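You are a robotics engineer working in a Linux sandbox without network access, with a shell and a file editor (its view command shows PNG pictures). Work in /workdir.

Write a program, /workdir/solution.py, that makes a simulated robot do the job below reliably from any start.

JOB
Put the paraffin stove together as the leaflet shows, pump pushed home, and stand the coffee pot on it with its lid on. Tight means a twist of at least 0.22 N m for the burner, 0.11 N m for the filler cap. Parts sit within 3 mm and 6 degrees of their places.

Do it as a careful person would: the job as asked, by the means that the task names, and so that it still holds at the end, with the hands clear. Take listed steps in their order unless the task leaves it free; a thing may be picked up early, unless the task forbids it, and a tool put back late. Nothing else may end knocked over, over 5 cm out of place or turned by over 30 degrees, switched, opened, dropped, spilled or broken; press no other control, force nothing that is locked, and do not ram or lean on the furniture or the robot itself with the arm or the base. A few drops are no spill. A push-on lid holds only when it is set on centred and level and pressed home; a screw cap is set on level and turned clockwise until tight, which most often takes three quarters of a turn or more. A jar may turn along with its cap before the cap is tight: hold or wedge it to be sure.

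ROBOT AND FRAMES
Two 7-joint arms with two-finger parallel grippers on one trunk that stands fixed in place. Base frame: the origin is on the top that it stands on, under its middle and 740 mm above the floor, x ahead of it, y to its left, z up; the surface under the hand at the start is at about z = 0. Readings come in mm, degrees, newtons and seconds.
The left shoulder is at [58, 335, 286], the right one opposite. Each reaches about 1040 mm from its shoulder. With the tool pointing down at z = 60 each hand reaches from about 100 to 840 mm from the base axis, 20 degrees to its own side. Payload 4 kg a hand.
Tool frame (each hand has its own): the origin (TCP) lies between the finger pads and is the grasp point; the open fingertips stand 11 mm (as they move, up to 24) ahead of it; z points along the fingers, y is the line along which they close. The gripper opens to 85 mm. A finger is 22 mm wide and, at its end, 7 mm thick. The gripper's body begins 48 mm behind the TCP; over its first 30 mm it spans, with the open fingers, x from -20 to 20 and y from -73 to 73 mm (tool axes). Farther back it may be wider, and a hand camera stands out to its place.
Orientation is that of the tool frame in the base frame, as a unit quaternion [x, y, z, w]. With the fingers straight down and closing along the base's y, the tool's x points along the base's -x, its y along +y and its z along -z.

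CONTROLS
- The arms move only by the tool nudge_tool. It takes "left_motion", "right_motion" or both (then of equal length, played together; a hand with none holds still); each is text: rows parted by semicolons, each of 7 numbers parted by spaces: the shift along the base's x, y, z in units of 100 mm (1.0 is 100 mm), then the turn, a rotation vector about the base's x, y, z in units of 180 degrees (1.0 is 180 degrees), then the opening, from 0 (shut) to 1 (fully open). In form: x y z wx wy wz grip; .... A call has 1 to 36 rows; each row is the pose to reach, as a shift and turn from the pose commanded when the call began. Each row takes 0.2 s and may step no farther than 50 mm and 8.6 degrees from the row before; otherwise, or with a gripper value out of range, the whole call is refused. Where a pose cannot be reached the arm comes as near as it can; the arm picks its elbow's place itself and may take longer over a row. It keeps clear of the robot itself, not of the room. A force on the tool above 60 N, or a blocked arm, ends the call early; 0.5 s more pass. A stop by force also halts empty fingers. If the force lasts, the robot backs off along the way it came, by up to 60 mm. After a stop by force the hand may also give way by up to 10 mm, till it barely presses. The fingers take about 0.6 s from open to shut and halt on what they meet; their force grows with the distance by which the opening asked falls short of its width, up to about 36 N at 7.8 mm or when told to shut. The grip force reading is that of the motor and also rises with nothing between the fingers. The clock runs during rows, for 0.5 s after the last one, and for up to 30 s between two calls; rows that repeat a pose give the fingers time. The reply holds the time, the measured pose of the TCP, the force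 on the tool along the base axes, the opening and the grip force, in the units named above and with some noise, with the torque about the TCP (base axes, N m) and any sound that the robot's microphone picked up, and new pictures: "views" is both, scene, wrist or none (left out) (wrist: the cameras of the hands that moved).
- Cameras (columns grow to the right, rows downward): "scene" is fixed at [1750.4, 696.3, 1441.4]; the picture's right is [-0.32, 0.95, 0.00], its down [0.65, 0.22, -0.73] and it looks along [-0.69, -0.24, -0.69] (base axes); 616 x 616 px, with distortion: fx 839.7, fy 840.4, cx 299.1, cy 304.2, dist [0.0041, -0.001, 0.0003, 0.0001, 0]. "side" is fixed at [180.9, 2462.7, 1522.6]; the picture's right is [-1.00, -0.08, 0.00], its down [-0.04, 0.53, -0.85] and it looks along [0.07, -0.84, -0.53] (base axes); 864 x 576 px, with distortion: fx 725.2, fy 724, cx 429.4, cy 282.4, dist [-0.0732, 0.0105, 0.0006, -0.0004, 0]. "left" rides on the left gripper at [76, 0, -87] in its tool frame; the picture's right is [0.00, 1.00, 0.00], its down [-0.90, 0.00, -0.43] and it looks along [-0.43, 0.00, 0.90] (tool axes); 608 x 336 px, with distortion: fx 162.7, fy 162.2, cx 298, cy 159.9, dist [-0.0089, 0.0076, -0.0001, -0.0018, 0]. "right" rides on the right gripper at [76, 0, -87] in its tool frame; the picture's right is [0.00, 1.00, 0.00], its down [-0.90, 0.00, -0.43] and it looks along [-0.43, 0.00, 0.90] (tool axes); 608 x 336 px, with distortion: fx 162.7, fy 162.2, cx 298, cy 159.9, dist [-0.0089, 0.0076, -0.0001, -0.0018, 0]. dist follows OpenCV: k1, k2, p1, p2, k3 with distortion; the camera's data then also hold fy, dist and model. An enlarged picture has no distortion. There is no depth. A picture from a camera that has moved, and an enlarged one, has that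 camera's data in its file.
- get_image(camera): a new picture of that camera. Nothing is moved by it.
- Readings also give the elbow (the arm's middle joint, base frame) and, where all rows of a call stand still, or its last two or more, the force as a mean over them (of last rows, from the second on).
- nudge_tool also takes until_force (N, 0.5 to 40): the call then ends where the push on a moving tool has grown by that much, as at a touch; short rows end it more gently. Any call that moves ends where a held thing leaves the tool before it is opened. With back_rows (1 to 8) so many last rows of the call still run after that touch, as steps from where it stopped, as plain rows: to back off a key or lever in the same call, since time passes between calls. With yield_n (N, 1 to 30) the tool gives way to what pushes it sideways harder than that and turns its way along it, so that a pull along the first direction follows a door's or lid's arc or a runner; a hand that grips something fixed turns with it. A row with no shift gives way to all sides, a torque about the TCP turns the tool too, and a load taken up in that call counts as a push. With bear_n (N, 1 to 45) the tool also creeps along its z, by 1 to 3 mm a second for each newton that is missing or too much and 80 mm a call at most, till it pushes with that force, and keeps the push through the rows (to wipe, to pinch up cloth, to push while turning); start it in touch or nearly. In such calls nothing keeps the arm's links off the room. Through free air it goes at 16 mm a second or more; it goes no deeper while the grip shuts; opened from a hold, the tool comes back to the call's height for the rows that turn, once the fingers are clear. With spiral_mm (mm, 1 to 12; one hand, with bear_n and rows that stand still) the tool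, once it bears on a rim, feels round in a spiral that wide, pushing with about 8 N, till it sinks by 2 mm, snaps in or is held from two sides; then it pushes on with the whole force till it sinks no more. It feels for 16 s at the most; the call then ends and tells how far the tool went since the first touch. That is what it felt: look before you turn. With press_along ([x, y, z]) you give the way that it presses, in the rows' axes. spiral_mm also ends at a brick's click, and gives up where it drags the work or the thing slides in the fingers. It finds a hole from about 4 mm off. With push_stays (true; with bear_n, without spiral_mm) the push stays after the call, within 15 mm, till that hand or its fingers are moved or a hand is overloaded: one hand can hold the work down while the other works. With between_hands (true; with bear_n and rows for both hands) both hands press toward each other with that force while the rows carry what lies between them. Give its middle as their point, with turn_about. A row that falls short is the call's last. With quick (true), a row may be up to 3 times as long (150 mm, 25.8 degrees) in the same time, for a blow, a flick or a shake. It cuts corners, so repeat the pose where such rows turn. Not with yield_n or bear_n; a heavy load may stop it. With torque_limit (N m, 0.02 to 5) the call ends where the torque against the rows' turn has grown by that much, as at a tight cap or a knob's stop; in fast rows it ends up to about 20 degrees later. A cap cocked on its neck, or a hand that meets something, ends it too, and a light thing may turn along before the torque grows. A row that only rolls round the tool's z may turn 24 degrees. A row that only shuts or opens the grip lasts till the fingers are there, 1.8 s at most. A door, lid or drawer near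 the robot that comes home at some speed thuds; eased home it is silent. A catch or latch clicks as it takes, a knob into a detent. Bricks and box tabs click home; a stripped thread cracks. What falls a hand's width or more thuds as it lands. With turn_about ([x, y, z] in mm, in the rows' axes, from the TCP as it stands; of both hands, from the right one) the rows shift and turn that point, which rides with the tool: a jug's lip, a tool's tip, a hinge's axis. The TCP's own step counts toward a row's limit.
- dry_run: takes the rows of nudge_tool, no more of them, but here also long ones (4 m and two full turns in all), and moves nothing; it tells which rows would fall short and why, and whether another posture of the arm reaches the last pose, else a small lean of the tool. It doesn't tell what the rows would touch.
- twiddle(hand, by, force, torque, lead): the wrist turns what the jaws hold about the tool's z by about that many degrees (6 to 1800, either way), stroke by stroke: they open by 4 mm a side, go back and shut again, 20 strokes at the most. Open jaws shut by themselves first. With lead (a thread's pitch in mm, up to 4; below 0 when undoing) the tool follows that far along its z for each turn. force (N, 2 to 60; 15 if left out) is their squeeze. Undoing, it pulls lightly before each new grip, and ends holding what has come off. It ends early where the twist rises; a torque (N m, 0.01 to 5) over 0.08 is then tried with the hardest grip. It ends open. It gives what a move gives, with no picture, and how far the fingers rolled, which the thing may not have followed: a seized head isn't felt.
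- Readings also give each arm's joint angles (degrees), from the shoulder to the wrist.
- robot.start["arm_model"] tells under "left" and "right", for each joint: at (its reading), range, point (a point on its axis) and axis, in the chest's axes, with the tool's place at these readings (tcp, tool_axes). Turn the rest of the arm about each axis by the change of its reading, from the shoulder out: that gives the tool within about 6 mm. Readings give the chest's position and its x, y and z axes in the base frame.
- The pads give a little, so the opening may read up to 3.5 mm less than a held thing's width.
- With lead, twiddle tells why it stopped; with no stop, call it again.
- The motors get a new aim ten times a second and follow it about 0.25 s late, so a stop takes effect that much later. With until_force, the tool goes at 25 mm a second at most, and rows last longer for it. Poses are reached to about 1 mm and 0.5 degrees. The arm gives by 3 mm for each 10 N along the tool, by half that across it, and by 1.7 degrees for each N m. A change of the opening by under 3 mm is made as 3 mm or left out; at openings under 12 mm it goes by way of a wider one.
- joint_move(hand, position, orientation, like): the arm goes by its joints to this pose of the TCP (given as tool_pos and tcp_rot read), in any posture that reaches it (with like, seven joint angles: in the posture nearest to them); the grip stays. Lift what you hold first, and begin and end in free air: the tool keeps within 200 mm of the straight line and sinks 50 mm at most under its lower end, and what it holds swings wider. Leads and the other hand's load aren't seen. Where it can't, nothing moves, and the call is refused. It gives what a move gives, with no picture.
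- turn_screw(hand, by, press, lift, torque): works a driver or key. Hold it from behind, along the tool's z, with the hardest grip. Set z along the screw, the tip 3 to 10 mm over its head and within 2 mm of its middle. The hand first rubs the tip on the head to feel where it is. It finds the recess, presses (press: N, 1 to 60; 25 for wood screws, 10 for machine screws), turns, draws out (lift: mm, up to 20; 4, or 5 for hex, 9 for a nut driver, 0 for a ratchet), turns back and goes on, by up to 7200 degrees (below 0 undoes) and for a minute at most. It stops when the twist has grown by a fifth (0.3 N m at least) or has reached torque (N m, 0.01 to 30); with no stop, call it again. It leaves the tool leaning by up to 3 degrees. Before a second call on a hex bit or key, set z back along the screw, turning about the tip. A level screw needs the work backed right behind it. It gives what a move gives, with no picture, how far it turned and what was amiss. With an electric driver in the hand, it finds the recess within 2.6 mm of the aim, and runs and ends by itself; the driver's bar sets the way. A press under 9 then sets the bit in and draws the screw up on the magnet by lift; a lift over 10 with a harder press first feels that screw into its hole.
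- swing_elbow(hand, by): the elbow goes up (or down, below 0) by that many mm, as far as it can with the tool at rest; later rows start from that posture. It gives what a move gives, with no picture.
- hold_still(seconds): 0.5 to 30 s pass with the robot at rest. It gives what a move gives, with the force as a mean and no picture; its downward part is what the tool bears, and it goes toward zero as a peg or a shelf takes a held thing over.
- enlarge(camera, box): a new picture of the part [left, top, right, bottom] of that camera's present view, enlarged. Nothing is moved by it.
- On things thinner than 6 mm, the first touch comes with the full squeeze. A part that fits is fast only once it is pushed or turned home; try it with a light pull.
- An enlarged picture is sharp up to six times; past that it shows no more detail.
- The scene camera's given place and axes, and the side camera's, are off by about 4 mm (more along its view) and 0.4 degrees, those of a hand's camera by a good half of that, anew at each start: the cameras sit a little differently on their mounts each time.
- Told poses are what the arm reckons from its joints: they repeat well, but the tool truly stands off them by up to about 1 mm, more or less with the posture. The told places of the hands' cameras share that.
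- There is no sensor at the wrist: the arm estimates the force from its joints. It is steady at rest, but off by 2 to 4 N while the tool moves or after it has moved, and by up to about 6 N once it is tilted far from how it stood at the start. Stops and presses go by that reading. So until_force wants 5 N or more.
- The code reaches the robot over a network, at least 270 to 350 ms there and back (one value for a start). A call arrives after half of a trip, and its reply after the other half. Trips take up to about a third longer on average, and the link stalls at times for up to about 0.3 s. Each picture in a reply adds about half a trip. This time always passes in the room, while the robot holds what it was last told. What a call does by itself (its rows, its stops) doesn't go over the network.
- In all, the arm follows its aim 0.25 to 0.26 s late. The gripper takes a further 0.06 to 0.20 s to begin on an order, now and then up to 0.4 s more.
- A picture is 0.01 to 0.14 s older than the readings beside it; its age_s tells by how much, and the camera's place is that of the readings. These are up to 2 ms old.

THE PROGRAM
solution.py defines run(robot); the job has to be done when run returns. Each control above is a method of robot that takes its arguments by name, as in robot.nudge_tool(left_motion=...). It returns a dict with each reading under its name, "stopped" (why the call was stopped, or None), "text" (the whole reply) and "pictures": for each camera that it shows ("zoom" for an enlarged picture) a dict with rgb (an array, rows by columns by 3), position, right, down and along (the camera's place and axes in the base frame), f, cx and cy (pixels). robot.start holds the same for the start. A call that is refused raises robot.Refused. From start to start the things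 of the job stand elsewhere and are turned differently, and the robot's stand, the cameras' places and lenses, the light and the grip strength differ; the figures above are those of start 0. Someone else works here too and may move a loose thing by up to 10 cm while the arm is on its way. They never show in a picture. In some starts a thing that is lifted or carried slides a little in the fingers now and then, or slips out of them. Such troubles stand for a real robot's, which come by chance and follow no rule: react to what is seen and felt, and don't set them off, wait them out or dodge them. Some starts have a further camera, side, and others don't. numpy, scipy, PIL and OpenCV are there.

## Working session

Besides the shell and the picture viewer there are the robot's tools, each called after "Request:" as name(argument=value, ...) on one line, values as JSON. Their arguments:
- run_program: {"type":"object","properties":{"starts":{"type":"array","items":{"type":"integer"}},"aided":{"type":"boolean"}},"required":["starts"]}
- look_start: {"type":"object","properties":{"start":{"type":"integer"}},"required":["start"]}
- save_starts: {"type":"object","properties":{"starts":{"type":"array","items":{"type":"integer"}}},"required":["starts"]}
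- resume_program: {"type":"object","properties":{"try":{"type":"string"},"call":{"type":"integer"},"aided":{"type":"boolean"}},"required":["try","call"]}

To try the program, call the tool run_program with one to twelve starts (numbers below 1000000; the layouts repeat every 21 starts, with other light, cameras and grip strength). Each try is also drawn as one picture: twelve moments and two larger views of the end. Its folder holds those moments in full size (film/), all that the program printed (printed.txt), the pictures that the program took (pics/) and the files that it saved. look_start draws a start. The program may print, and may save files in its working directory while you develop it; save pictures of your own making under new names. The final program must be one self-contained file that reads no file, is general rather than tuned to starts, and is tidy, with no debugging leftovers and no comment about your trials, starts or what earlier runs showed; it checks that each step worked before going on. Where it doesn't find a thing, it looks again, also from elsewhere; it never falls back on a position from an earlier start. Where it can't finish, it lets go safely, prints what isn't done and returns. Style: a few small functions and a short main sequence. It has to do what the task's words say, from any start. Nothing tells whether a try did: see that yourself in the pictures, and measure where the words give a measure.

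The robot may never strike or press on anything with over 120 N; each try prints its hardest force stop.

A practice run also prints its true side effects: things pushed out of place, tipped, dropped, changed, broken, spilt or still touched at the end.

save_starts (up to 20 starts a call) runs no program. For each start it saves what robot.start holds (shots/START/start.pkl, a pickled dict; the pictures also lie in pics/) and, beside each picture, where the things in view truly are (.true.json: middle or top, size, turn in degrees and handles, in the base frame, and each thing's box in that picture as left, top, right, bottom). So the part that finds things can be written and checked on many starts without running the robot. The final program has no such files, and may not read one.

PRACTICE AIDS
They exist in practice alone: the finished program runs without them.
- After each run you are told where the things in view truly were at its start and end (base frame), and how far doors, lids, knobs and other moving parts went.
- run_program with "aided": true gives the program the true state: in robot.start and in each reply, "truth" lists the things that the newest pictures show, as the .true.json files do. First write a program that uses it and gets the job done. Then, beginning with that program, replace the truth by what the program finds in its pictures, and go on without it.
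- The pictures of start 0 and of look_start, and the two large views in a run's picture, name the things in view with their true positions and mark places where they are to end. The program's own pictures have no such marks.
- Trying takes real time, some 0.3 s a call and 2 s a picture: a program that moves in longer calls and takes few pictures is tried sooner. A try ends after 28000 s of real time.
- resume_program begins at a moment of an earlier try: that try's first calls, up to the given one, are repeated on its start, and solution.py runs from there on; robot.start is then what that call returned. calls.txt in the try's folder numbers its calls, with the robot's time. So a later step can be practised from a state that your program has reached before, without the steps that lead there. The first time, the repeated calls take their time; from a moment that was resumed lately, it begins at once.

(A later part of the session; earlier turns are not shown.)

```bash
cd /workdir && cat dev/manip.py dev/main.py dev/devrun.py dev/mock.py dev/dbg.py
```

```text
# ---------------------------------------------------------------- taking and placing

def close_on(hand, thing, tool, grasp):
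    """From the hover, goes on to the grasp and shuts the fingers."""
    hand.grip = grasp.width + GAPE
    hand.settle(tool @ shift(z=-30))
    blocked = hand.move(tool, 5, until_force=12)
    if not blocked:
        hand.set_grip(0)
    if blocked or abs(hand.opening - grasp.width) > max(1.2, min(3, grasp.width / 3)):
        let_go(hand, grasp.width)
        raise thing.missed()


def pick(hand, thing, grasp, tool, lift):
    hold = inv(thing.pose) @ tool
    hand.other.park()
    hand.set_grip(FULL)
    hand.travel(tool @ shift(z=-HOVER))
    if not recheck(hand.cell, thing, [hand.zoom(thing.corners, 18)]):
        raise thing.missed()
    close_on(hand, thing, thing.pose @ hold, grasp)
    hand.held, hand.in_hand, hand.width = thing, inv(hand.pose) @ thing.pose, hand.opening
    hand.settle(shift(z=lift) @ hand.aim, 10)


def let_go(hand, width=None):
    hand.held = None
    hand.set_grip(min(FULL, (width or hand.opening) + GAPE))
    hand.settle(hand.aim @ shift(z=-HOVER), 15)


def grasp_now(hand):
    return [Grasp(inv(hand.in_hand), hand.width, 0)]


def set_down(hand, spot):
    """Stands the held thing on the table."""
    thing = hand.held
    (cost,), (tool,) = grasp_costs(hand, thing, spot, grasp_now(hand), lifting, hand.cell.obstacles())
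    spot = tool @ hand.in_hand
    hand.travel(shift(z=60) @ tool)
    hand.settle(shift(z=25) @ tool)
    look_in_hand(hand, [hand.zoom(thing.corners, 15)])
    hand.settle(shift(z=8) @ spot @ inv(hand.in_hand))
    hand.move(shift(z=-3) @ spot @ inv(hand.in_hand), 2, until_force=6)
    let_go(hand)
    thing.rest_at(spot)


def put_aside(hand):
    """Sets the held thing down wherever there is room for it."""
    cell, thing = hand.cell, hand.held
    for spot in free_spots(cell, thing, 40):
        if np.isfinite(grasp_costs(hand, thing, spot, grasp_now(hand), lifting, cell.obstacles())[0][0]):
            return set_down(hand, spot)
    raise Failed(f"there is no room to put the {thing.kind} down")


def started(cell, step):
    """Whether a part that is pushed or screwed in is some way in already, so that it must not be lifted."""
    off = inv(cell.the(step.base).pose @ step.seat) @ cell.the(step.kind).pose
    return bool(step.holds) and norm(off[:2, 3]) < 5 and abs(off[2, 3]) < min(20, step.entry - 6) and tilt(off) < 8


def back_off(cell, step):
    """Takes the hands clear after something went wrong; a held part stays in its hand."""
    goal = cell.the(step.base).pose @ step.seat
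    for hand in sorted(cell.hands, key=lambda hand: not hand.held):
        hand.aim = hand.pose
        with suppress(Failed):
            if hand.held and not started(cell, step):
                near = norm((hand.held.pose - goal)[:3, 3]) < step.entry + 20
                hand.settle(frame((step.entry + 20) * goal[:3, 2] if near else 30 * Z) @ hand.pose, 5)
            elif hand.duty not in ("parked", "watching"):
                let_go(hand, hand.width if hand.held else hand.opening)


def bring(hand, step, seat):
    """Carries the held part to just before its seat."""
    thing, base = hand.held, hand.cell.the(step.base)
    goal = base.pose @ seat
    tool = goal @ inv(hand.in_hand)
    hand.other.park()
    hand.travel(hover(step, goal) @ tool)
    busy = hand.body_points(hand.pose, tool, tool @ shift(z=-HOVER))
    look_in_hand(hand, watch(hand, thing, base, apply(goal, step.entry * Z), busy))


def line_up(hand, step, seat):
    """Moves the part before its seat, and looks, until it is in line with it. Gives the tool's pose at the seat."""
    thing, base = hand.held, hand.cell.the(step.base)
    for _ in range(4):
        goal = base.pose @ seat
        tool = goal @ inv(hand.in_hand)
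        hand.settle(hover(step, goal, 0) @ tool)
        look_in_hand(hand, watch(hand, thing, base, apply(goal, step.entry * Z)))
        distance, angle = apart(tool, base.pose @ seat @ inv(hand.in_hand))
        if distance < 2.5 and angle < 1.5:
            break
    goal = base.pose @ seat
    hand.settle(frame((step.entry + 3) * goal[:3, 2]) @ goal @ inv(hand.in_hand))
    return goal @ inv(hand.in_hand)


def steady(hand, base, hold):
    """Takes hold of the tank."""
    tool = base.pose @ hold.pose
    hand.set_grip(hold.width + GAPE)
    hand.travel(tool @ shift(z=-HOVER))
    close_on(hand, base, tool, hold)
    hand.duty = "holding"


def shortfall(hand, tool, way):
    return (hand.pose[:3, 3] - tool[:3, 3]) @ way


def lower(hand, step, tool, way):
    """Sets the part on its seat, feeling for the way in where it meets an edge."""
    hand.move(frame(-step.past * way) @ tool, 2, until_force=9)
    log("   lowered", round(shortfall(hand, tool, way), 2))  # dev
    if shortfall(hand, tool, way) > step.slack and hand.held.shape.symmetric:
        hand.play([hand.aim] * 3, bear_n=10, spiral_mm=3, press_along=(-way).tolist())
        log("   spiralled", round(shortfall(hand, tool, way), 2))  # dev
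    if shortfall(hand, tool, way) > step.slack:
        raise Failed(f"the {step.kind} didn't go in")


def insert(hand, step, tool, way):
    """Puts the pump's leather into the tube."""
    hand.move(frame((step.entry - 20) * way) @ tool, 3, until_force=9)


def push_home(hand, step, tool, way):
    """Pushes the pump in, step by step, until the hands have come as close together as it takes."""
    holder = hand.other.pose
    hand.move(frame(12 * way) @ tool, 3, until_force=20)
    if shortfall(hand, tool, way) > 25:
        raise Failed("the pump didn't go in")
    for _ in range(20):
        short = shortfall(hand, tool, way) - shortfall(hand.other, holder, way)
        force = hand.read("contact_force") @ way
        log("   push", round(short, 1), round(force, 1))  # dev
        if force > 48 or (short < 1 and force > 12):
            break
        hand.move(frame(-3 * way) @ hand.aim, 2)
    hand.move(frame(max(0, force) / 1.4 * way) @ hand.aim, 3)


def screw(hand, step, tool, way):
    """Starts the thread with the part as it is held, then takes it squarely and turns it until it is tight."""
    thing, width = hand.held, hand.width
    axis, start = frame((tool @ hand.in_hand)[:3, 3]), hand.aim
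    if shortfall(hand, tool, way) > 2.5:
        hand.play([shift(z=-0.2 * i) @ axis @ turn(Z, -8 * i) @ inv(axis) @ start for i in range(1, 12)], torque_limit=0.6)
    square = thing.variants(tool @ hand.in_hand) @ GRASPS[thing.kind][0].pose
    square = min(square, key=lambda pose: apart(pose, tool)[1])
    height, hand.held, tight = max(0, shortfall(hand, tool, way)), None, 0
    hand.set_grip(width + 12)
    for _ in range(30):
        hand.settle(shift(z=height) @ square)
        stopped = hand.command("twiddle", hand=hand.side, by=120, lead=1.5, torque=step.torque, force=20)
        log("   twiddled", round(height, 2), hand.posture[6].round(), stopped)  # dev
        hand.grip = width + 12
        height, tight = max(0, height - 0.5), tight + 1 if stopped else 0
        if tight == 2:
            break
    else:
        raise Failed(f"the {thing.kind} doesn't come tight")
    hand.aim = hand.pose


def press(hand, step, tool, way):
    """Presses the lid home."""
    for _ in range(3):
        hand.move(frame(-4 * way) @ hand.aim, 1)
        log("   pressed", round(shortfall(hand, tool, way), 2), hand.read("contact_force"))  # dev
    hand.move(tool)


def inspect(hand, thing, step):
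    """Checks that the part sits in its place."""
    cell, base = hand.cell, hand.cell.the(step.base)
    views = watch(hand, thing, base, apply(base.pose @ step.seat, step.entry * Z))
    goal = base.pose @ step.seat
    moves = grid(6, 6, 14) if step.kind != "pump" else grid(14, 14, 4)
    thing.lost = not locate(cell, thing, views, goal, moves, FREE, frame(apply(goal, thing.shape.middle)))
    off = inv(goal) @ thing.pose
    distance = norm(apply(off, thing.shape.middle) - thing.shape.middle)
    angle = tilt(off) if thing.shape.symmetric else apart(off, np.eye(4))[1]
    log(f"== {thing.kind} off {distance:.1f} mm {angle:.1f} deg", show(off))  # dev
    thing.level, thing.dropped = thing.pose[2, 3], thing.lost
    if thing.lost or distance > 2.5 or angle > 5:
        raise Failed(f"the {thing.kind} doesn't sit in its place")


def install(hand, step):
    """Fits the part that the hand holds."""
    cell, thing, base = hand.cell, hand.held, hand.cell.the(step.base)
    (_, tool, hold), = seat_costs(hand, thing, step, grasp_now(hand))
    seat = inv(base.pose) @ tool @ hand.in_hand
    if not started(cell, step):
        bring(hand, step, seat)
        tool = line_up(hand, step, seat)
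        step.enter(hand, step, tool, (base.pose @ seat)[:3, 2])
    if hold:
        steady(hand.other, base, hold)
    if step.finish:
        step.finish(hand, step, tool, (base.pose @ seat)[:3, 2])
    let_go(hand, hand.width)
    thing.pose = base.pose @ seat
    if hold:
        let_go(hand.other)
    inspect(hand, thing, step)
    if step.base == "tank" and step.kind != "ring":
        base.shape = base.shape.joined(thing.shape, step.seat)
        cell.things.remove(thing)
    else:
        thing.rest_at(frame(thing.pose[:3, 3], (base.pose @ step.seat)[:3, :3]))
# ---------------------------------------------------------------- the job

# A part goes to its seat on its base along the seat's z, of which the last "entry" mm lie in or on the base.
# It may stop "slack" mm short when it is first set on.
Step = namedtuple("Step", "kind base seat entry slack past enter finish holds torque", defaults=(2, 2, lower, None, (), 0))
STEPS = [
    Step("pump", "tank", TUBE @ shift(z=27), 67, enter=insert, finish=push_home, holds=socket_holds(SOCKETS[1])),
    Step("filler cap", "tank", FILLER_STUD @ shift(z=78), 10, 7.5, finish=screw, holds=socket_holds(*SOCKETS), torque=0.2),
    Step("spirit cup", "tank", shift(z=90), 14),
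    Step("burner", "tank", shift(z=93), 11, 8, finish=screw, holds=socket_holds(*SOCKETS), torque=0.35),
    Step("small cap", "tank", shift(z=137), 14, 6, past=8),
    Step("large cap", "tank", shift(z=137), 22, 6, past=8),
    *(Step("leg", "tank", socket @ shift(z=20), 38, 4, past=6) for socket in SOCKETS),
    Step("ring", "tank", shift(z=176), 9, 4, past=6),
    Step("pot", "ring", shift(z=10), 3, 3, past=6),
    Step("lid", "pot", shift(z=81), 11, 12, past=6, finish=press),
]
TRIES = 6


def fetch(cell, thing, step):
    """Gets the part into a hand that can fit it. Gives that hand."""
    for _ in range(4):
        for hand in cell.hands:
            if hand.held is thing:
                if np.isfinite(fit_costs(cell, thing, step, grasp_now(hand))[hand][0]):
                    return hand
                put_aside(hand)
        hand, grasp, tool, spot = choose(cell, thing, step)
        pick(hand, thing, grasp, tool, 0 if started(cell, step) else 60)
        if spot is not None:
            set_down(hand, spot)
    raise Failed(f"the {thing.kind} can't be got hold of in the right way")


def make_room(cell, step):
    """Moves the tank where both hands can't work well on it as it stands."""
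    for hand in cell.hands:
        if hand.held:
            put_aside(hand)
    if plan := choose_stand(cell, STEPS):
        hand, grasp, tool, spot = plan
        pick(hand, cell.the("tank"), grasp, tool, 60)
        set_down(hand, spot)


def assemble(cell, step):
    log("######", step.kind)  # dev
    install(fetch(cell, cell.the(step.kind), step), step)


def persist(cell, action, step):
    """Tries the action until it works; after each failure the hands draw back and whatever is missing is looked for."""
    for _ in range(TRIES):
        find_lost(cell)
        try:
            return action(cell, step)
        except Failed as trouble:
            print(f"Trying again: {trouble}.")
            log("!!!! FAILED", trouble)  # dev
            back_off(cell, step)
    raise Failed(f"the {step.kind} could not be fitted")


def clear_hands(cell):
    for hand in cell.hands:
        with suppress(Failed):
            if hand.held:
                put_aside(hand)
            hand.park()


def run(robot):
    robot = begin(robot)  # dev
    cell, steps = Cell(robot), list(STEPS)
    try:
        survey(cell)
        persist(cell, make_room, steps[0])
        while steps:
            persist(cell, assemble, steps[0])
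            steps.pop(0)
        print("The stove is put together and the pot stands on it with its lid on.")
    except Failed as trouble:
        print(f"Stopped: {trouble}. Not fitted: {', '.join(step.kind for step in steps)}.")
    clear_hands(cell)
    log("cpu", round(time.process_time() - robot.t0))  # dev
# ---- development only
LOG = None
def log(*a):
    print(*a, file=LOG, flush=True)
LAX = False
class Counted:
    def __init__(self, robot):
        self.robot, self.n, self.start, self.Refused, self.t0 = robot, 0, robot.start, robot.Refused, time.process_time()
    def __getattr__(self, name):
        def call(**a):
            self.n += 1
            try: r = getattr(self.robot, name)(**a)
            except self.Refused as e:
                log(f'#{self.n} {name} REFUSED {e}'); raise
            sides = [s for s in ('left', 'right') if f'{s}_motion' in a or a.get('hand') == s]
            opts = {k: v for k, v in a.items() if k not in ('left_motion', 'right_motion', 'position', 'orientation', 'like', 'hand')}
            extra = [l for l in r.get('text', '').split('\n') if l and not l.startswith(('time:', 'left_', 'right_', 'chest ', 'head pan', 'hardest press', 'stops so far', 'left joints allow', 'right joints allow', 'truth'))]
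            if name == 'enlarge': extra = []
            if name == 'dry_run': sides, extra = [], extra[:2]
            log(f'#{self.n} t={r.get("time")} {name} {opts or ""}', *[f'{s[0].upper()} p={r[s + "_tool_pos"]} F={r[s + "_contact_force"]} T={r[s + "_ft_torque"]} w={r[s + "_opening"]} g={r[s + "_finger_force"]}' + (f' q={np.round(r[s + "_joint angles"]).astype(int).tolist()}' if name == 'joint_move' else '') for s in sides], ' | '.join(extra)[:420])
            return r
        return call
def at(t, dx=0, z=0, dyaw=0): return shift(t['centre'][0], t['centre'][1], z) @ turn(Z, t['yaw'] + dyaw) @ shift(dx)
def truth_poses(T):
    W = {}
    for t in T:
        n = t['name']
        simple = {'spirit cup': 'spirit cup', 'small burner cap': 'small cap', 'large burner cap': 'large cap', 'filler cap': 'filler cap', 'burner peg': 'peg', 'pot ring': 'ring', 'coffee pot lid': 'lid', 'copper coffee pot': 'pot', 'stove leaflet': 'leaflet'}
        if n in simple: W[simple[n]] = at(t)
        elif n == 'stove tank': W['tank'] = at(t, 2.5)
        elif n == 'pump plunger': W['pump'] = at(t, -48, 20, -90) @ turn(Y, 90); W['pump rest'] = at(t, 0, 0, -90)
        elif n == 'burner': W['burner'] = frame(t['centre']) @ turn(Y, t['tilt']) @ shift(z=-29)
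        elif n == 'leg stand': W['leg stand'] = at(t, 0, 0, -90)
    if 'leg stand' not in W:
        L = [t for t in T if t['name'] == 'stove leg']; t = dict(L[0], centre=np.mean([l['centre'] for l in L], 0)); W['leg stand'] = at(t, 6)
    return W
def layout_of(start):
    A = pickle.load(open('/workdir/tmp/allth.pkl', 'rb'))
    k = min(A, key=lambda k: sum(norm(np.subtract(t['centre'], A[k][t['name']]['centre'])) if t['name'] in A[k] else 100 for t in start['truth'] if t['name'] != 'stove leg'))
    return k, list(A[k].values())
def truth_world(cell, T):
    W = truth_poses(T)
    cell.things = [Thing(k, p) for k, p in W.items()] + [Thing('leg', W['leg stand'] @ p) for p in LEG_PLACES]
    if 'peg' in W:
        P = W['peg']; cell.wall = np.r_[P[:2, 1], P[:2, 1] @ P[:2, 3] + 575]
def save(cell, name):
    robot = cell.robot; cell.robot = None; pics = cell.reading.pop('pictures', None)
    pickle.dump(cell, open(f'ck_{name}_{robot.n}.pkl', 'wb')); cell.robot = robot
    log(f'==== checkpoint {name} call {robot.n} cpu {time.process_time() - robot.t0:.0f}')
def restore(robot, pattern):
    f = sorted(glob.glob('/workdir/runs/' + pattern))[-1]
    cell = pickle.load(open(f, 'rb')); cell.robot = robot; robot.n = int(f.split('_')[-1][:-4]); cell.reading.update(robot.start)
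    for h in cell.hands:
        if not hasattr(h, 'aim'): h.aim = h.pose
    return cell
def begin(robot):
    global LOG
    import __main__
    for c in (Cell, Hand, Arm, Thing, Shape, View):
        c.__module__ = '__main__'; setattr(__main__, c.__name__, c)
    LOG = open('log.txt', 'w')
    return Counted(robot)
SHOT = [0]
def keep(name, views, items):
    SHOT[0] += 1
    with open('fits.pkl', 'ab') as f:
        pickle.dump(dict(n=SHOT[0], kind=name, pose=items[0][1], pieces=len(items[0][0].pieces), views=[dict(told=v.told, mount=v.mount.copy(), f=v.f, centre=v.centre, blockers=[(s.pieces, p) for s, p in v.blockers if len(s.pieces) < 12]) for v in views]), f)
    sheet([overlay(v, items) for v in views], f'fit{SHOT[0]:03d}_{name.replace(" ", "_")}.jpg')
# kinematic mock of the whole program: python3 dev/mock.py [layouts]; layouts >= 21 are shuffled variants
import sys
exec(open('/workdir/dev/lib.py').read())
A=pickle.load(open('/workdir/tmp/allth.pkl','rb'))
V=os.environ.get('V')
class Mock:
    class Refused(Exception): pass
    def __init__(s,k):
        s.start=pickle.load(open(f'/workdir/shots/{k%21}/start.pkl','rb')); s.n=0; s.width={}; s.t0=0
    def put(s,h,q,w=None):
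        T=h.forward(q[None])[2][0]
        r={f'{h.side}_tool_pos':T[:3,3],f'{h.side}_tcp_rot':Rot.from_matrix(T[:3,:3]).as_quat(),f'{h.side}_joint angles':q*h.signs,'stopped':None,f'{h.side}_contact_force':np.zeros(3)}
        if w is not None: r[f'{h.side}_opening']=w
        return r
    def hand(s,side): return [h for h in CELL[0].hands if h.side==side][0]
    def joint_move(s,hand,position,like,orientation):
        h=s.hand(hand); s.n+=1; return s.put(h,np.array(like)*h.signs)
    def nudge_tool(s,**a):
        side='left' if 'left_motion' in a else 'right'; h=s.hand(side); v=np.array(a[side+'_motion'].split(';')[-1].split(),float)
        T=frame(h.aim[:3,3]+100*v[:3],Rot.from_rotvec(v[3:6]*np.pi).as_matrix()@h.aim[:3,:3]); q=h.inverse(T[None])[0]
        if apart(T,h.pose)[0]<.01 and apart(T,h.pose)[1]<.01: q=h.posture
        if not np.isfinite(h.strain(q[None])[0]): NOTE.append(f'ROW-OUT({side},{q.round().astype(int).tolist()})')
        return s.put(h,q,v[6]*85 if v[6]>0 else s.width.get(side,0))
    def twiddle(s,hand,**a): return dict(stopped='tight')
CELL=[None]; NOTE=[]; W={}
_init=Cell.__init__
def init(c,robot): _init(c,robot); CELL[0]=c
Cell.__init__=init
def begin(r): return r
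def _close(hand,thing,tool,grasp,_c=close_on):
    hand.cell.robot.width[hand.side]=grasp.width; _c(hand,thing,tool,grasp)
close_on=_close
def locate(cell,thing,views,guess,*a,**k):
    thing.pose=guess@shift(*RNG.normal(0,.3,2)) if tilt(guess)<1 and not any(h.held is thing for h in cell.hands) else guess; return .6
def refine(shape,pose,*a,**k): return pose,1
def among_things(c,t,v): return v
def keep(*a): pass
class FV:
    def __init__(s,h): s.told=h.pose@h.camera; s.mount=h.mount
    pose=property(lambda s:s.told@s.mount)
    def clear(s,p): return np.ones(1,bool)
Hand.zoom=Hand.picture=lambda h,*a: FV(h)
Hand.mosaic=lambda h,p: [FV(h)]
def detect(cell,shape,rests,lookouts):
    for k in ('table','leaflet'):
        if shape is SHAPES[k]: return [W[k]]
    t=[t for t in cell.things if t.shape is shape and t.lost][0]
    return [W[t.kind] if not getattr(t,'seen',0) and not setattr(t,'seen',1) and t.kind in ON_THE_TABLE else t.pose]
_gs=Hand.go_see
def gs(h,point,distance,slant,seen=(),ignored=(),across=0*X,busy=None):
    ok=_gs(h,point,distance,slant,seen,ignored,across,busy); r=unit((h.pose@h.camera)[:3,3]-point)
    if across.any() and (not ok or abs(r@across)>.6 or r[2]>.85): NOTE.append(f'[{np.degrees(np.arccos(r[2])):.0f},{abs(r@across):.1f}]' if ok else '[NO VIEW]')
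    return ok
Hand.go_see=gs
_rt=Arm.route
def rt(h,goal):
    t=time.time(); w=_rt(h,goal)
    if w is None:
        NOTE.append('~')
        if V:
            ob=h.cell.obstacles(extra=h.other.body_points()); ends=np.array([h.posture,goal])
            print('   no route',NOTE[-3:],h.side,ends.round().astype(int).tolist(),'gaps',h.clearance(ends,ob,load=True).round(),'other',h.other.posture.round().astype(int),f'{time.time()-t:.0f}s')
    return w
Arm.route=rt
def log(*a):
    if a[0]=='trouble': NOTE.append(f'T{a[1]}')
    if a[0]=='plan': NOTE.append(f'{a[2][0].upper()}{a[3]}'+('' if a[-1] is None else '>')+('i' if a[1]=='leg' and a[5]<9 else ''))
    if a[0]=='######': NOTE.append('|'+a[1][:3])
    if a[0]=='!!!! FAILED': NOTE.append(f'FAILED({a[1]})')
_print=print
def print(*a,**k):
    if str(a[0]).startswith('Stopped'): NOTE.append(a[0][:70].upper())
    elif not str(a[0]).startswith(('Trying','The stove')): _print(*a,**k)
def world(k):
    W.clear(); W.update(truth_poses(list(A[k%21].values())))
    if 'leaflet' not in W: W['leaflet']=W['peg']@shift(0,420)
    W['table']=W['peg']@shift(145,125)
    W['burner']=shift(*apply(W['burner'],29*Z)[:2])@turn(Z,RNG.uniform(0,360))@frame(apply(SHAPES['burner'].lying(68),29*Z)*[-1,-1,0])@SHAPES['burner'].lying(68) if k>=21 else BURNER.get(k,W['burner'])
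    if k>=21:
        shapes={n:SHAPES[n].joined(SHAPES[HOLDERS[n][0]],*HOLDERS[n][1]) if n in HOLDERS else SHAPES[n] for n in ON_THE_TABLE+['leaflet']}
        trunk=Cell(Mock(k)).trunk
        for n in ON_THE_TABLE:
            if n=='peg': continue
            tree=cKDTree(np.vstack([trunk]+[apply(W[m],shapes[m].skin) for m in shapes if m!=n])[:,:2])
            for _ in range(30):
                c=frame(apply(W[n],shapes[n].middle)*[1,1,0]); T=shift(*RNG.normal(0,18,2))@c@turn(Z,RNG.uniform(-1,1)*{'tank':35,'leg stand':12,'pump rest':15}.get(n,180))@inv(c)@W[n]
                if tree.query(apply(T,shapes[n].skin)[:,:2])[0].min()>15: W[n]=T; break
BURNER=pickle.load(open('/workdir/tmp/burners.pkl','rb')) if os.path.exists('/workdir/tmp/burners.pkl') else {}
if __name__=='__main__':
  for k in ([int(a) for a in sys.argv[1:]] or range(21)):
    t0=time.time(); RNG=np.random.default_rng(k); world(k); robot=Mock(k); NOTE.clear()
    run(robot)
    print(k,f'{time.time()-t0:.0f}s',robot.n,' '.join(NOTE),flush=True)
import json,pickle,glob,os,sys,time
from PIL import Image
import warnings; warnings.filterwarnings('ignore',message='Gimbal')
np.set_printoptions(precision=2,suppress=True,linewidth=200)
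def loadpic(p):
    d=json.load(open(p+'.json')); d={k:(np.array(v) if isinstance(v,list) else v) for k,v in d.items()}; d['rgb']=np.array(Image.open(p+'.png').convert('RGB')); return d
def overlay(view,items,k=1.0,crop=False):
    im=cv2.resize(np.ascontiguousarray(view.rgb[:,:,::-1]),None,fx=k,fy=k,interpolation=cv2.INTER_CUBIC)
    allp=[]
    for shape,pose in items:
        t=Trace(shape,pose,view,1)
        if not len(t.local): continue
        m=t.residuals(pose,0.4)[1]; allp.append(t.pixels)
        for p,mm in zip(t.pixels,m):
            cv2.circle(im,tuple(np.int32(((p+.5)*k-.5)*16)),10,(0,255,0) if mm>.4 else (255,0,255),-1,cv2.LINE_AA,4)
    if crop and allp:
        p=np.vstack(allp)*k; a=np.maximum(p.min(0)-20,0).astype(int); b=(p.max(0)+20).astype(int); im=im[a[1]:b[1],a[0]:b[0]]
    return np.ascontiguousarray(im[::-1,::-1])
def sheet(ims,out,width=1900):
    rows=[[]];w=0
    for im in ims:
        if w+im.shape[1]>width and rows[-1]: rows.append([]);w=0
        rows[-1].append(im);w+=im.shape[1]
    W=max(sum(i.shape[1] for i in r) for r in rows)
    M=np.zeros((sum(max(i.shape[0] for i in r) for r in rows),W,3),np.uint8);y=0
    for r in rows:
        x=0
        for i in r: M[y:y+i.shape[0],x:x+i.shape[1]]=i;x+=i.shape[1]
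        y+=max(i.shape[0] for i in r)
    cv2.imwrite(out,M)
def show(T):
    return f"{T[:3,3].round(2)} ypr {Rot.from_matrix(T[:3,:3]).as_euler('ZYX',degrees=True).round(2)}"
def fitshape(make,par,free,pose,views,spread,mount=None,iters=4,reach=2.0,sd=2.0):
    from scipy.spatial import cKDTree
    par=dict(par)
    for it in range(iters):
        s=make(**par); pose,sc=refine(s,pose,views,spread,reach if it==0 else 1.0,mount)
        disp=[]
        for k in free:
            q=dict(par);q[k]+=0.02; s2=make(**q); d,i=cKDTree(s2.points).query(s.points); D=(s2.points[i]-s.points)/0.02; D[d>0.08]=0; disp.append(D)
        tree=cKDTree(s.points)
        n=len(free); sp=np.r_[spread,np.multiply([3,3,3,.3,.3,.3],mount is not None)]*np.tile([1,1,1]+[np.pi/180]*3,2)+1e-7
        H=np.diag(np.r_[1/sp**2,np.full(n,1/sd**2)]);b=np.zeros(12+n)
        sig=max(0.25,0.9*0.65**it)
        for v in views:
            t=Trace(s,pose,v,2.5)
            if not len(t.local): continue
            gap,m=t.residuals(pose,sig); Jp,Jc=t.slopes(pose); idx=tree.query(t.local)[1]
            J=np.c_[Jp,Jc,np.array([(Jp[:,:3]*D[idx]).sum(1) for D in disp]).T]
            w=t.weight*m/(m+.2)/(3*t.scale*.3)**2
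            H+=J.T@(J*w[:,None]);b+=J.T@(w*gap)
        st=np.linalg.solve(H,b); pose=twisted(pose,st[:6])
        if mount is not None: mount[:]=twisted(mount,st[6:12])
        for k,d in zip(free,st[12:]): par[k]+=d
    sdv=np.sqrt(np.diag(np.linalg.inv(H)))[12:]
    print('score',round(sc,3),show(pose)); print(' '.join(f'{k}={par[k]:.2f}({e:.2f})' for k,e in zip(free,sdv)))
    return par,pose
```

```bash
cd /workdir && grep -n "REFUSED" runs/025_start*/log.txt | cut -c1-330 | head -20; grep -n "out of reach" runs/025_start46/log.txt | cut -c1-520 | head -6; cat dev/ed.py dev/lg.sh dev/rv.py; ls tmp/*.py
```

```text
runs/025_start44/log.txt:327:#253 joint_move REFUSED it found no way there; nothing moved
runs/025_start64/log.txt:798:#601 joint_move REFUSED it found no way there; nothing moved
runs/025_start74/log.txt:904:#693 joint_move REFUSED it found no way there; nothing moved
456:#352 t=971.8 nudge_tool  L p=[227.2, -186.3, 77.0] F=[-0.4, 2.8, 0.4] T=[-0.48, -0.17, -0.03] w=67.3 g=0.0 left hand out of reach, approached as far as the arm can: row 2 (row 2: the arm would meet the other arm; short by 7.0 mm and 0.0 degrees)
457:#353 t=972.8 nudge_tool  L p=[227.0, -186.3, 76.4] F=[-0.4, 2.8, 0.4] T=[-0.49, -0.16, -0.03] w=67.3 g=0.1 left hand out of reach, approached as far as the arm can: row 1 (row 1: the arm would meet the other arm; short by 8.0 mm and 0.0 degrees)
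458:#354 t=973.8 nudge_tool  L p=[227.0, -186.3, 76.5] F=[-0.4, 2.8, 0.4] T=[-0.49, -0.16, -0.02] w=67.3 g=0.0 left hand out of reach, approached as far as the arm can: row 1 (row 1: the arm would meet the other arm; short by 7.0 mm and 0.0 degrees)
459:#355 t=974.8 nudge_tool {'until_force': 12} L p=[227.0, -186.3, 76.5] F=[-0.4, 2.8, 0.3] T=[-0.48, -0.18, -0.04] w=67.3 g=0.1 left hand out of reach, approached as far as the arm can: row 1 (row 1: the arm would meet the other arm; short by 5.0 mm and 0.0 degrees)
466:#361 t=984.9 nudge_tool  L p=[212.2, -228.3, 146.8] F=[-1.2, 1.4, -2.0] T=[-0.21, -0.1, 0.05] w=85.1 g=0.1 left hand out of reach, approached as far as the arm can: row 4 (row 4: joint 6 at its end (1 is at the shoulder); short by 6.0 mm and 1.0 degrees)
467:#362 t=985.9 nudge_tool  L p=[211.0, -228.0, 147.9] F=[0.2, 2.1, -1.3] T=[-0.35, 0.07, 0.15] w=85.1 g=0.0 left hand out of reach, approached as far as the arm can: row 1 (row 1: joint 6 at its end (1 is at the shoulder); short by 9.0 mm and 1.0 degrees)
def sub(p,*pairs):
    p='/workdir/dev/'+p; s=open(p).read()
    for a,b in pairs:
        assert s.count(a)==1,(p,a,s.count(a)); s=s.replace(a,b)
    open(p,'w').write(s)
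def cut(p,start,end,new):
    p='/workdir/dev/'+p; s=open(p).read(); a=s.index(start); b=s.index(end,a) if end else len(s)
    open(p,'w').write(s[:a]+new+s[b:])
# lg.sh run [pattern to drop]
grep -v "^#[0-9]" /workdir/runs/$1/log.txt | grep -v "${2:-zzzz}" | sed -E 's/ypr//g; s/ moved \[[^]]*\] *\[[^]]*\]//; s/([0-9]\.[0-9])[0-9]([] ].*\[)/\1\2/g; s/  */ /g; s/\[ /[/g; s/ \]/]/g; s/ located / /' | cut -c1-${W:-110}
# loads the fits of a run with their pictures: F = load_fits('024_start49'); F[n] = (kind, pose, views)
exec(open('/workdir/dev/sv.py').read())
def load_fits(run, want=None):
    d=f'/workdir/runs/{run}/'; index={}
    for j in glob.glob(d+'pics/*zoom*.json'):
        c=json.load(open(j)); index[tuple(np.round(np.r_[c['position'],c['along'][:2],c['f'],c['cx'],c['cy']],1))]=j[:-5]
    keys=np.array(list(index)); names=list(index.values()); F={}
    with open(d+'fits.pkl','rb') as f:
        while True:
            try: e=pickle.load(f)
            except EOFError: break
            if want and not want(e): continue
            views=[]
            for v in e['views']:
                k=np.r_[v['told'][:3,3],v['told'][:2,2],v['f'],v['centre']]; dist=np.abs(keys-k).max(1); c=np.flatnonzero(dist<dist.min()+1e-6)
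                w=View(loadpic(names[c[0]]),v['mount'].copy()); w.blockers=[(Shape(p,step=50),T) for p,T in v['blockers']]; w.name=names[c[0]]; views.append(w)
            F[e['n']]=(e['kind'],e['pose'],views)
    return F
tmp/b1.py
tmp/b2.py
tmp/cal.py
tmp/d1.py
tmp/d2.py
tmp/d3.py
tmp/f2.py
tmp/f3.py
tmp/f4.py
tmp/f5.py
tmp/fk.py
tmp/ft.py
tmp/lay.py
tmp/lay2.py
tmp/motion_old.py
tmp/plan_view.py
tmp/room.py
tmp/room2.py
tmp/t.py
tmp/t1.py
tmp/tri.py
tmp/v.py
tmp/v1.py
tmp/v2.py
tmp/v3.py
tmp/w.py
tmp/w1.py
```

```bash
cd /workdir && for r in 42 44 45 47 48 64 74; do echo -n "$r: "; grep -A3 "^plan" runs/025_start$r/log.txt >/dev/null; awk '/^plan/{p=1} p&&/located/{printf "%s %s; ", $2, ($3 ~ /^[0-9]/ ? $3 : $4); p=0}' runs/025_start$r/log.txt; echo; done
```

```text
42: pump 0.57; filler 0.72; filler 0.68; spirit 0.70; burner 0.69; burner 0.64; small 0.60; large 0.70; leg 0.60; leg 0.60; leg 0.54; ring 0.73; ring 0.74; pot 0.57; lid 0.04; lid 0.82; 
44: tank 0.68; pump 0.46; filler 0.71; spirit 0.73; burner 0.65; burner 0.73; small 0.69; large 0.68; leg 0.67; leg 0.72; leg 0.70; ring 0.72; pot 0.58; lid 0.83; 
45: 
47: pump 0.48; filler 0.71; spirit 0.74; burner 0.64; burner 0.72; small 0.65; large 0.72; leg 0.56; leg 0.62; leg 0.59; ring 0.70; pot 0.61; 
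48: pump 0.44; filler 0.70; spirit 0.69; burner 0.85; burner 0.65; small 0.69; large 0.71; leg 0.50; 
64: pump 0.65; filler 0.68; spirit 0.75; burner 0.71; small 0.65; large 0.67; leg 0.51; leg 0.53; 
74: pump 0.46; filler 0.72; spirit 0.68; burner 0.79; burner 0.81; burner 0.66; small 0.63; large 0.61; leg 0.68; leg 0.55; 
```

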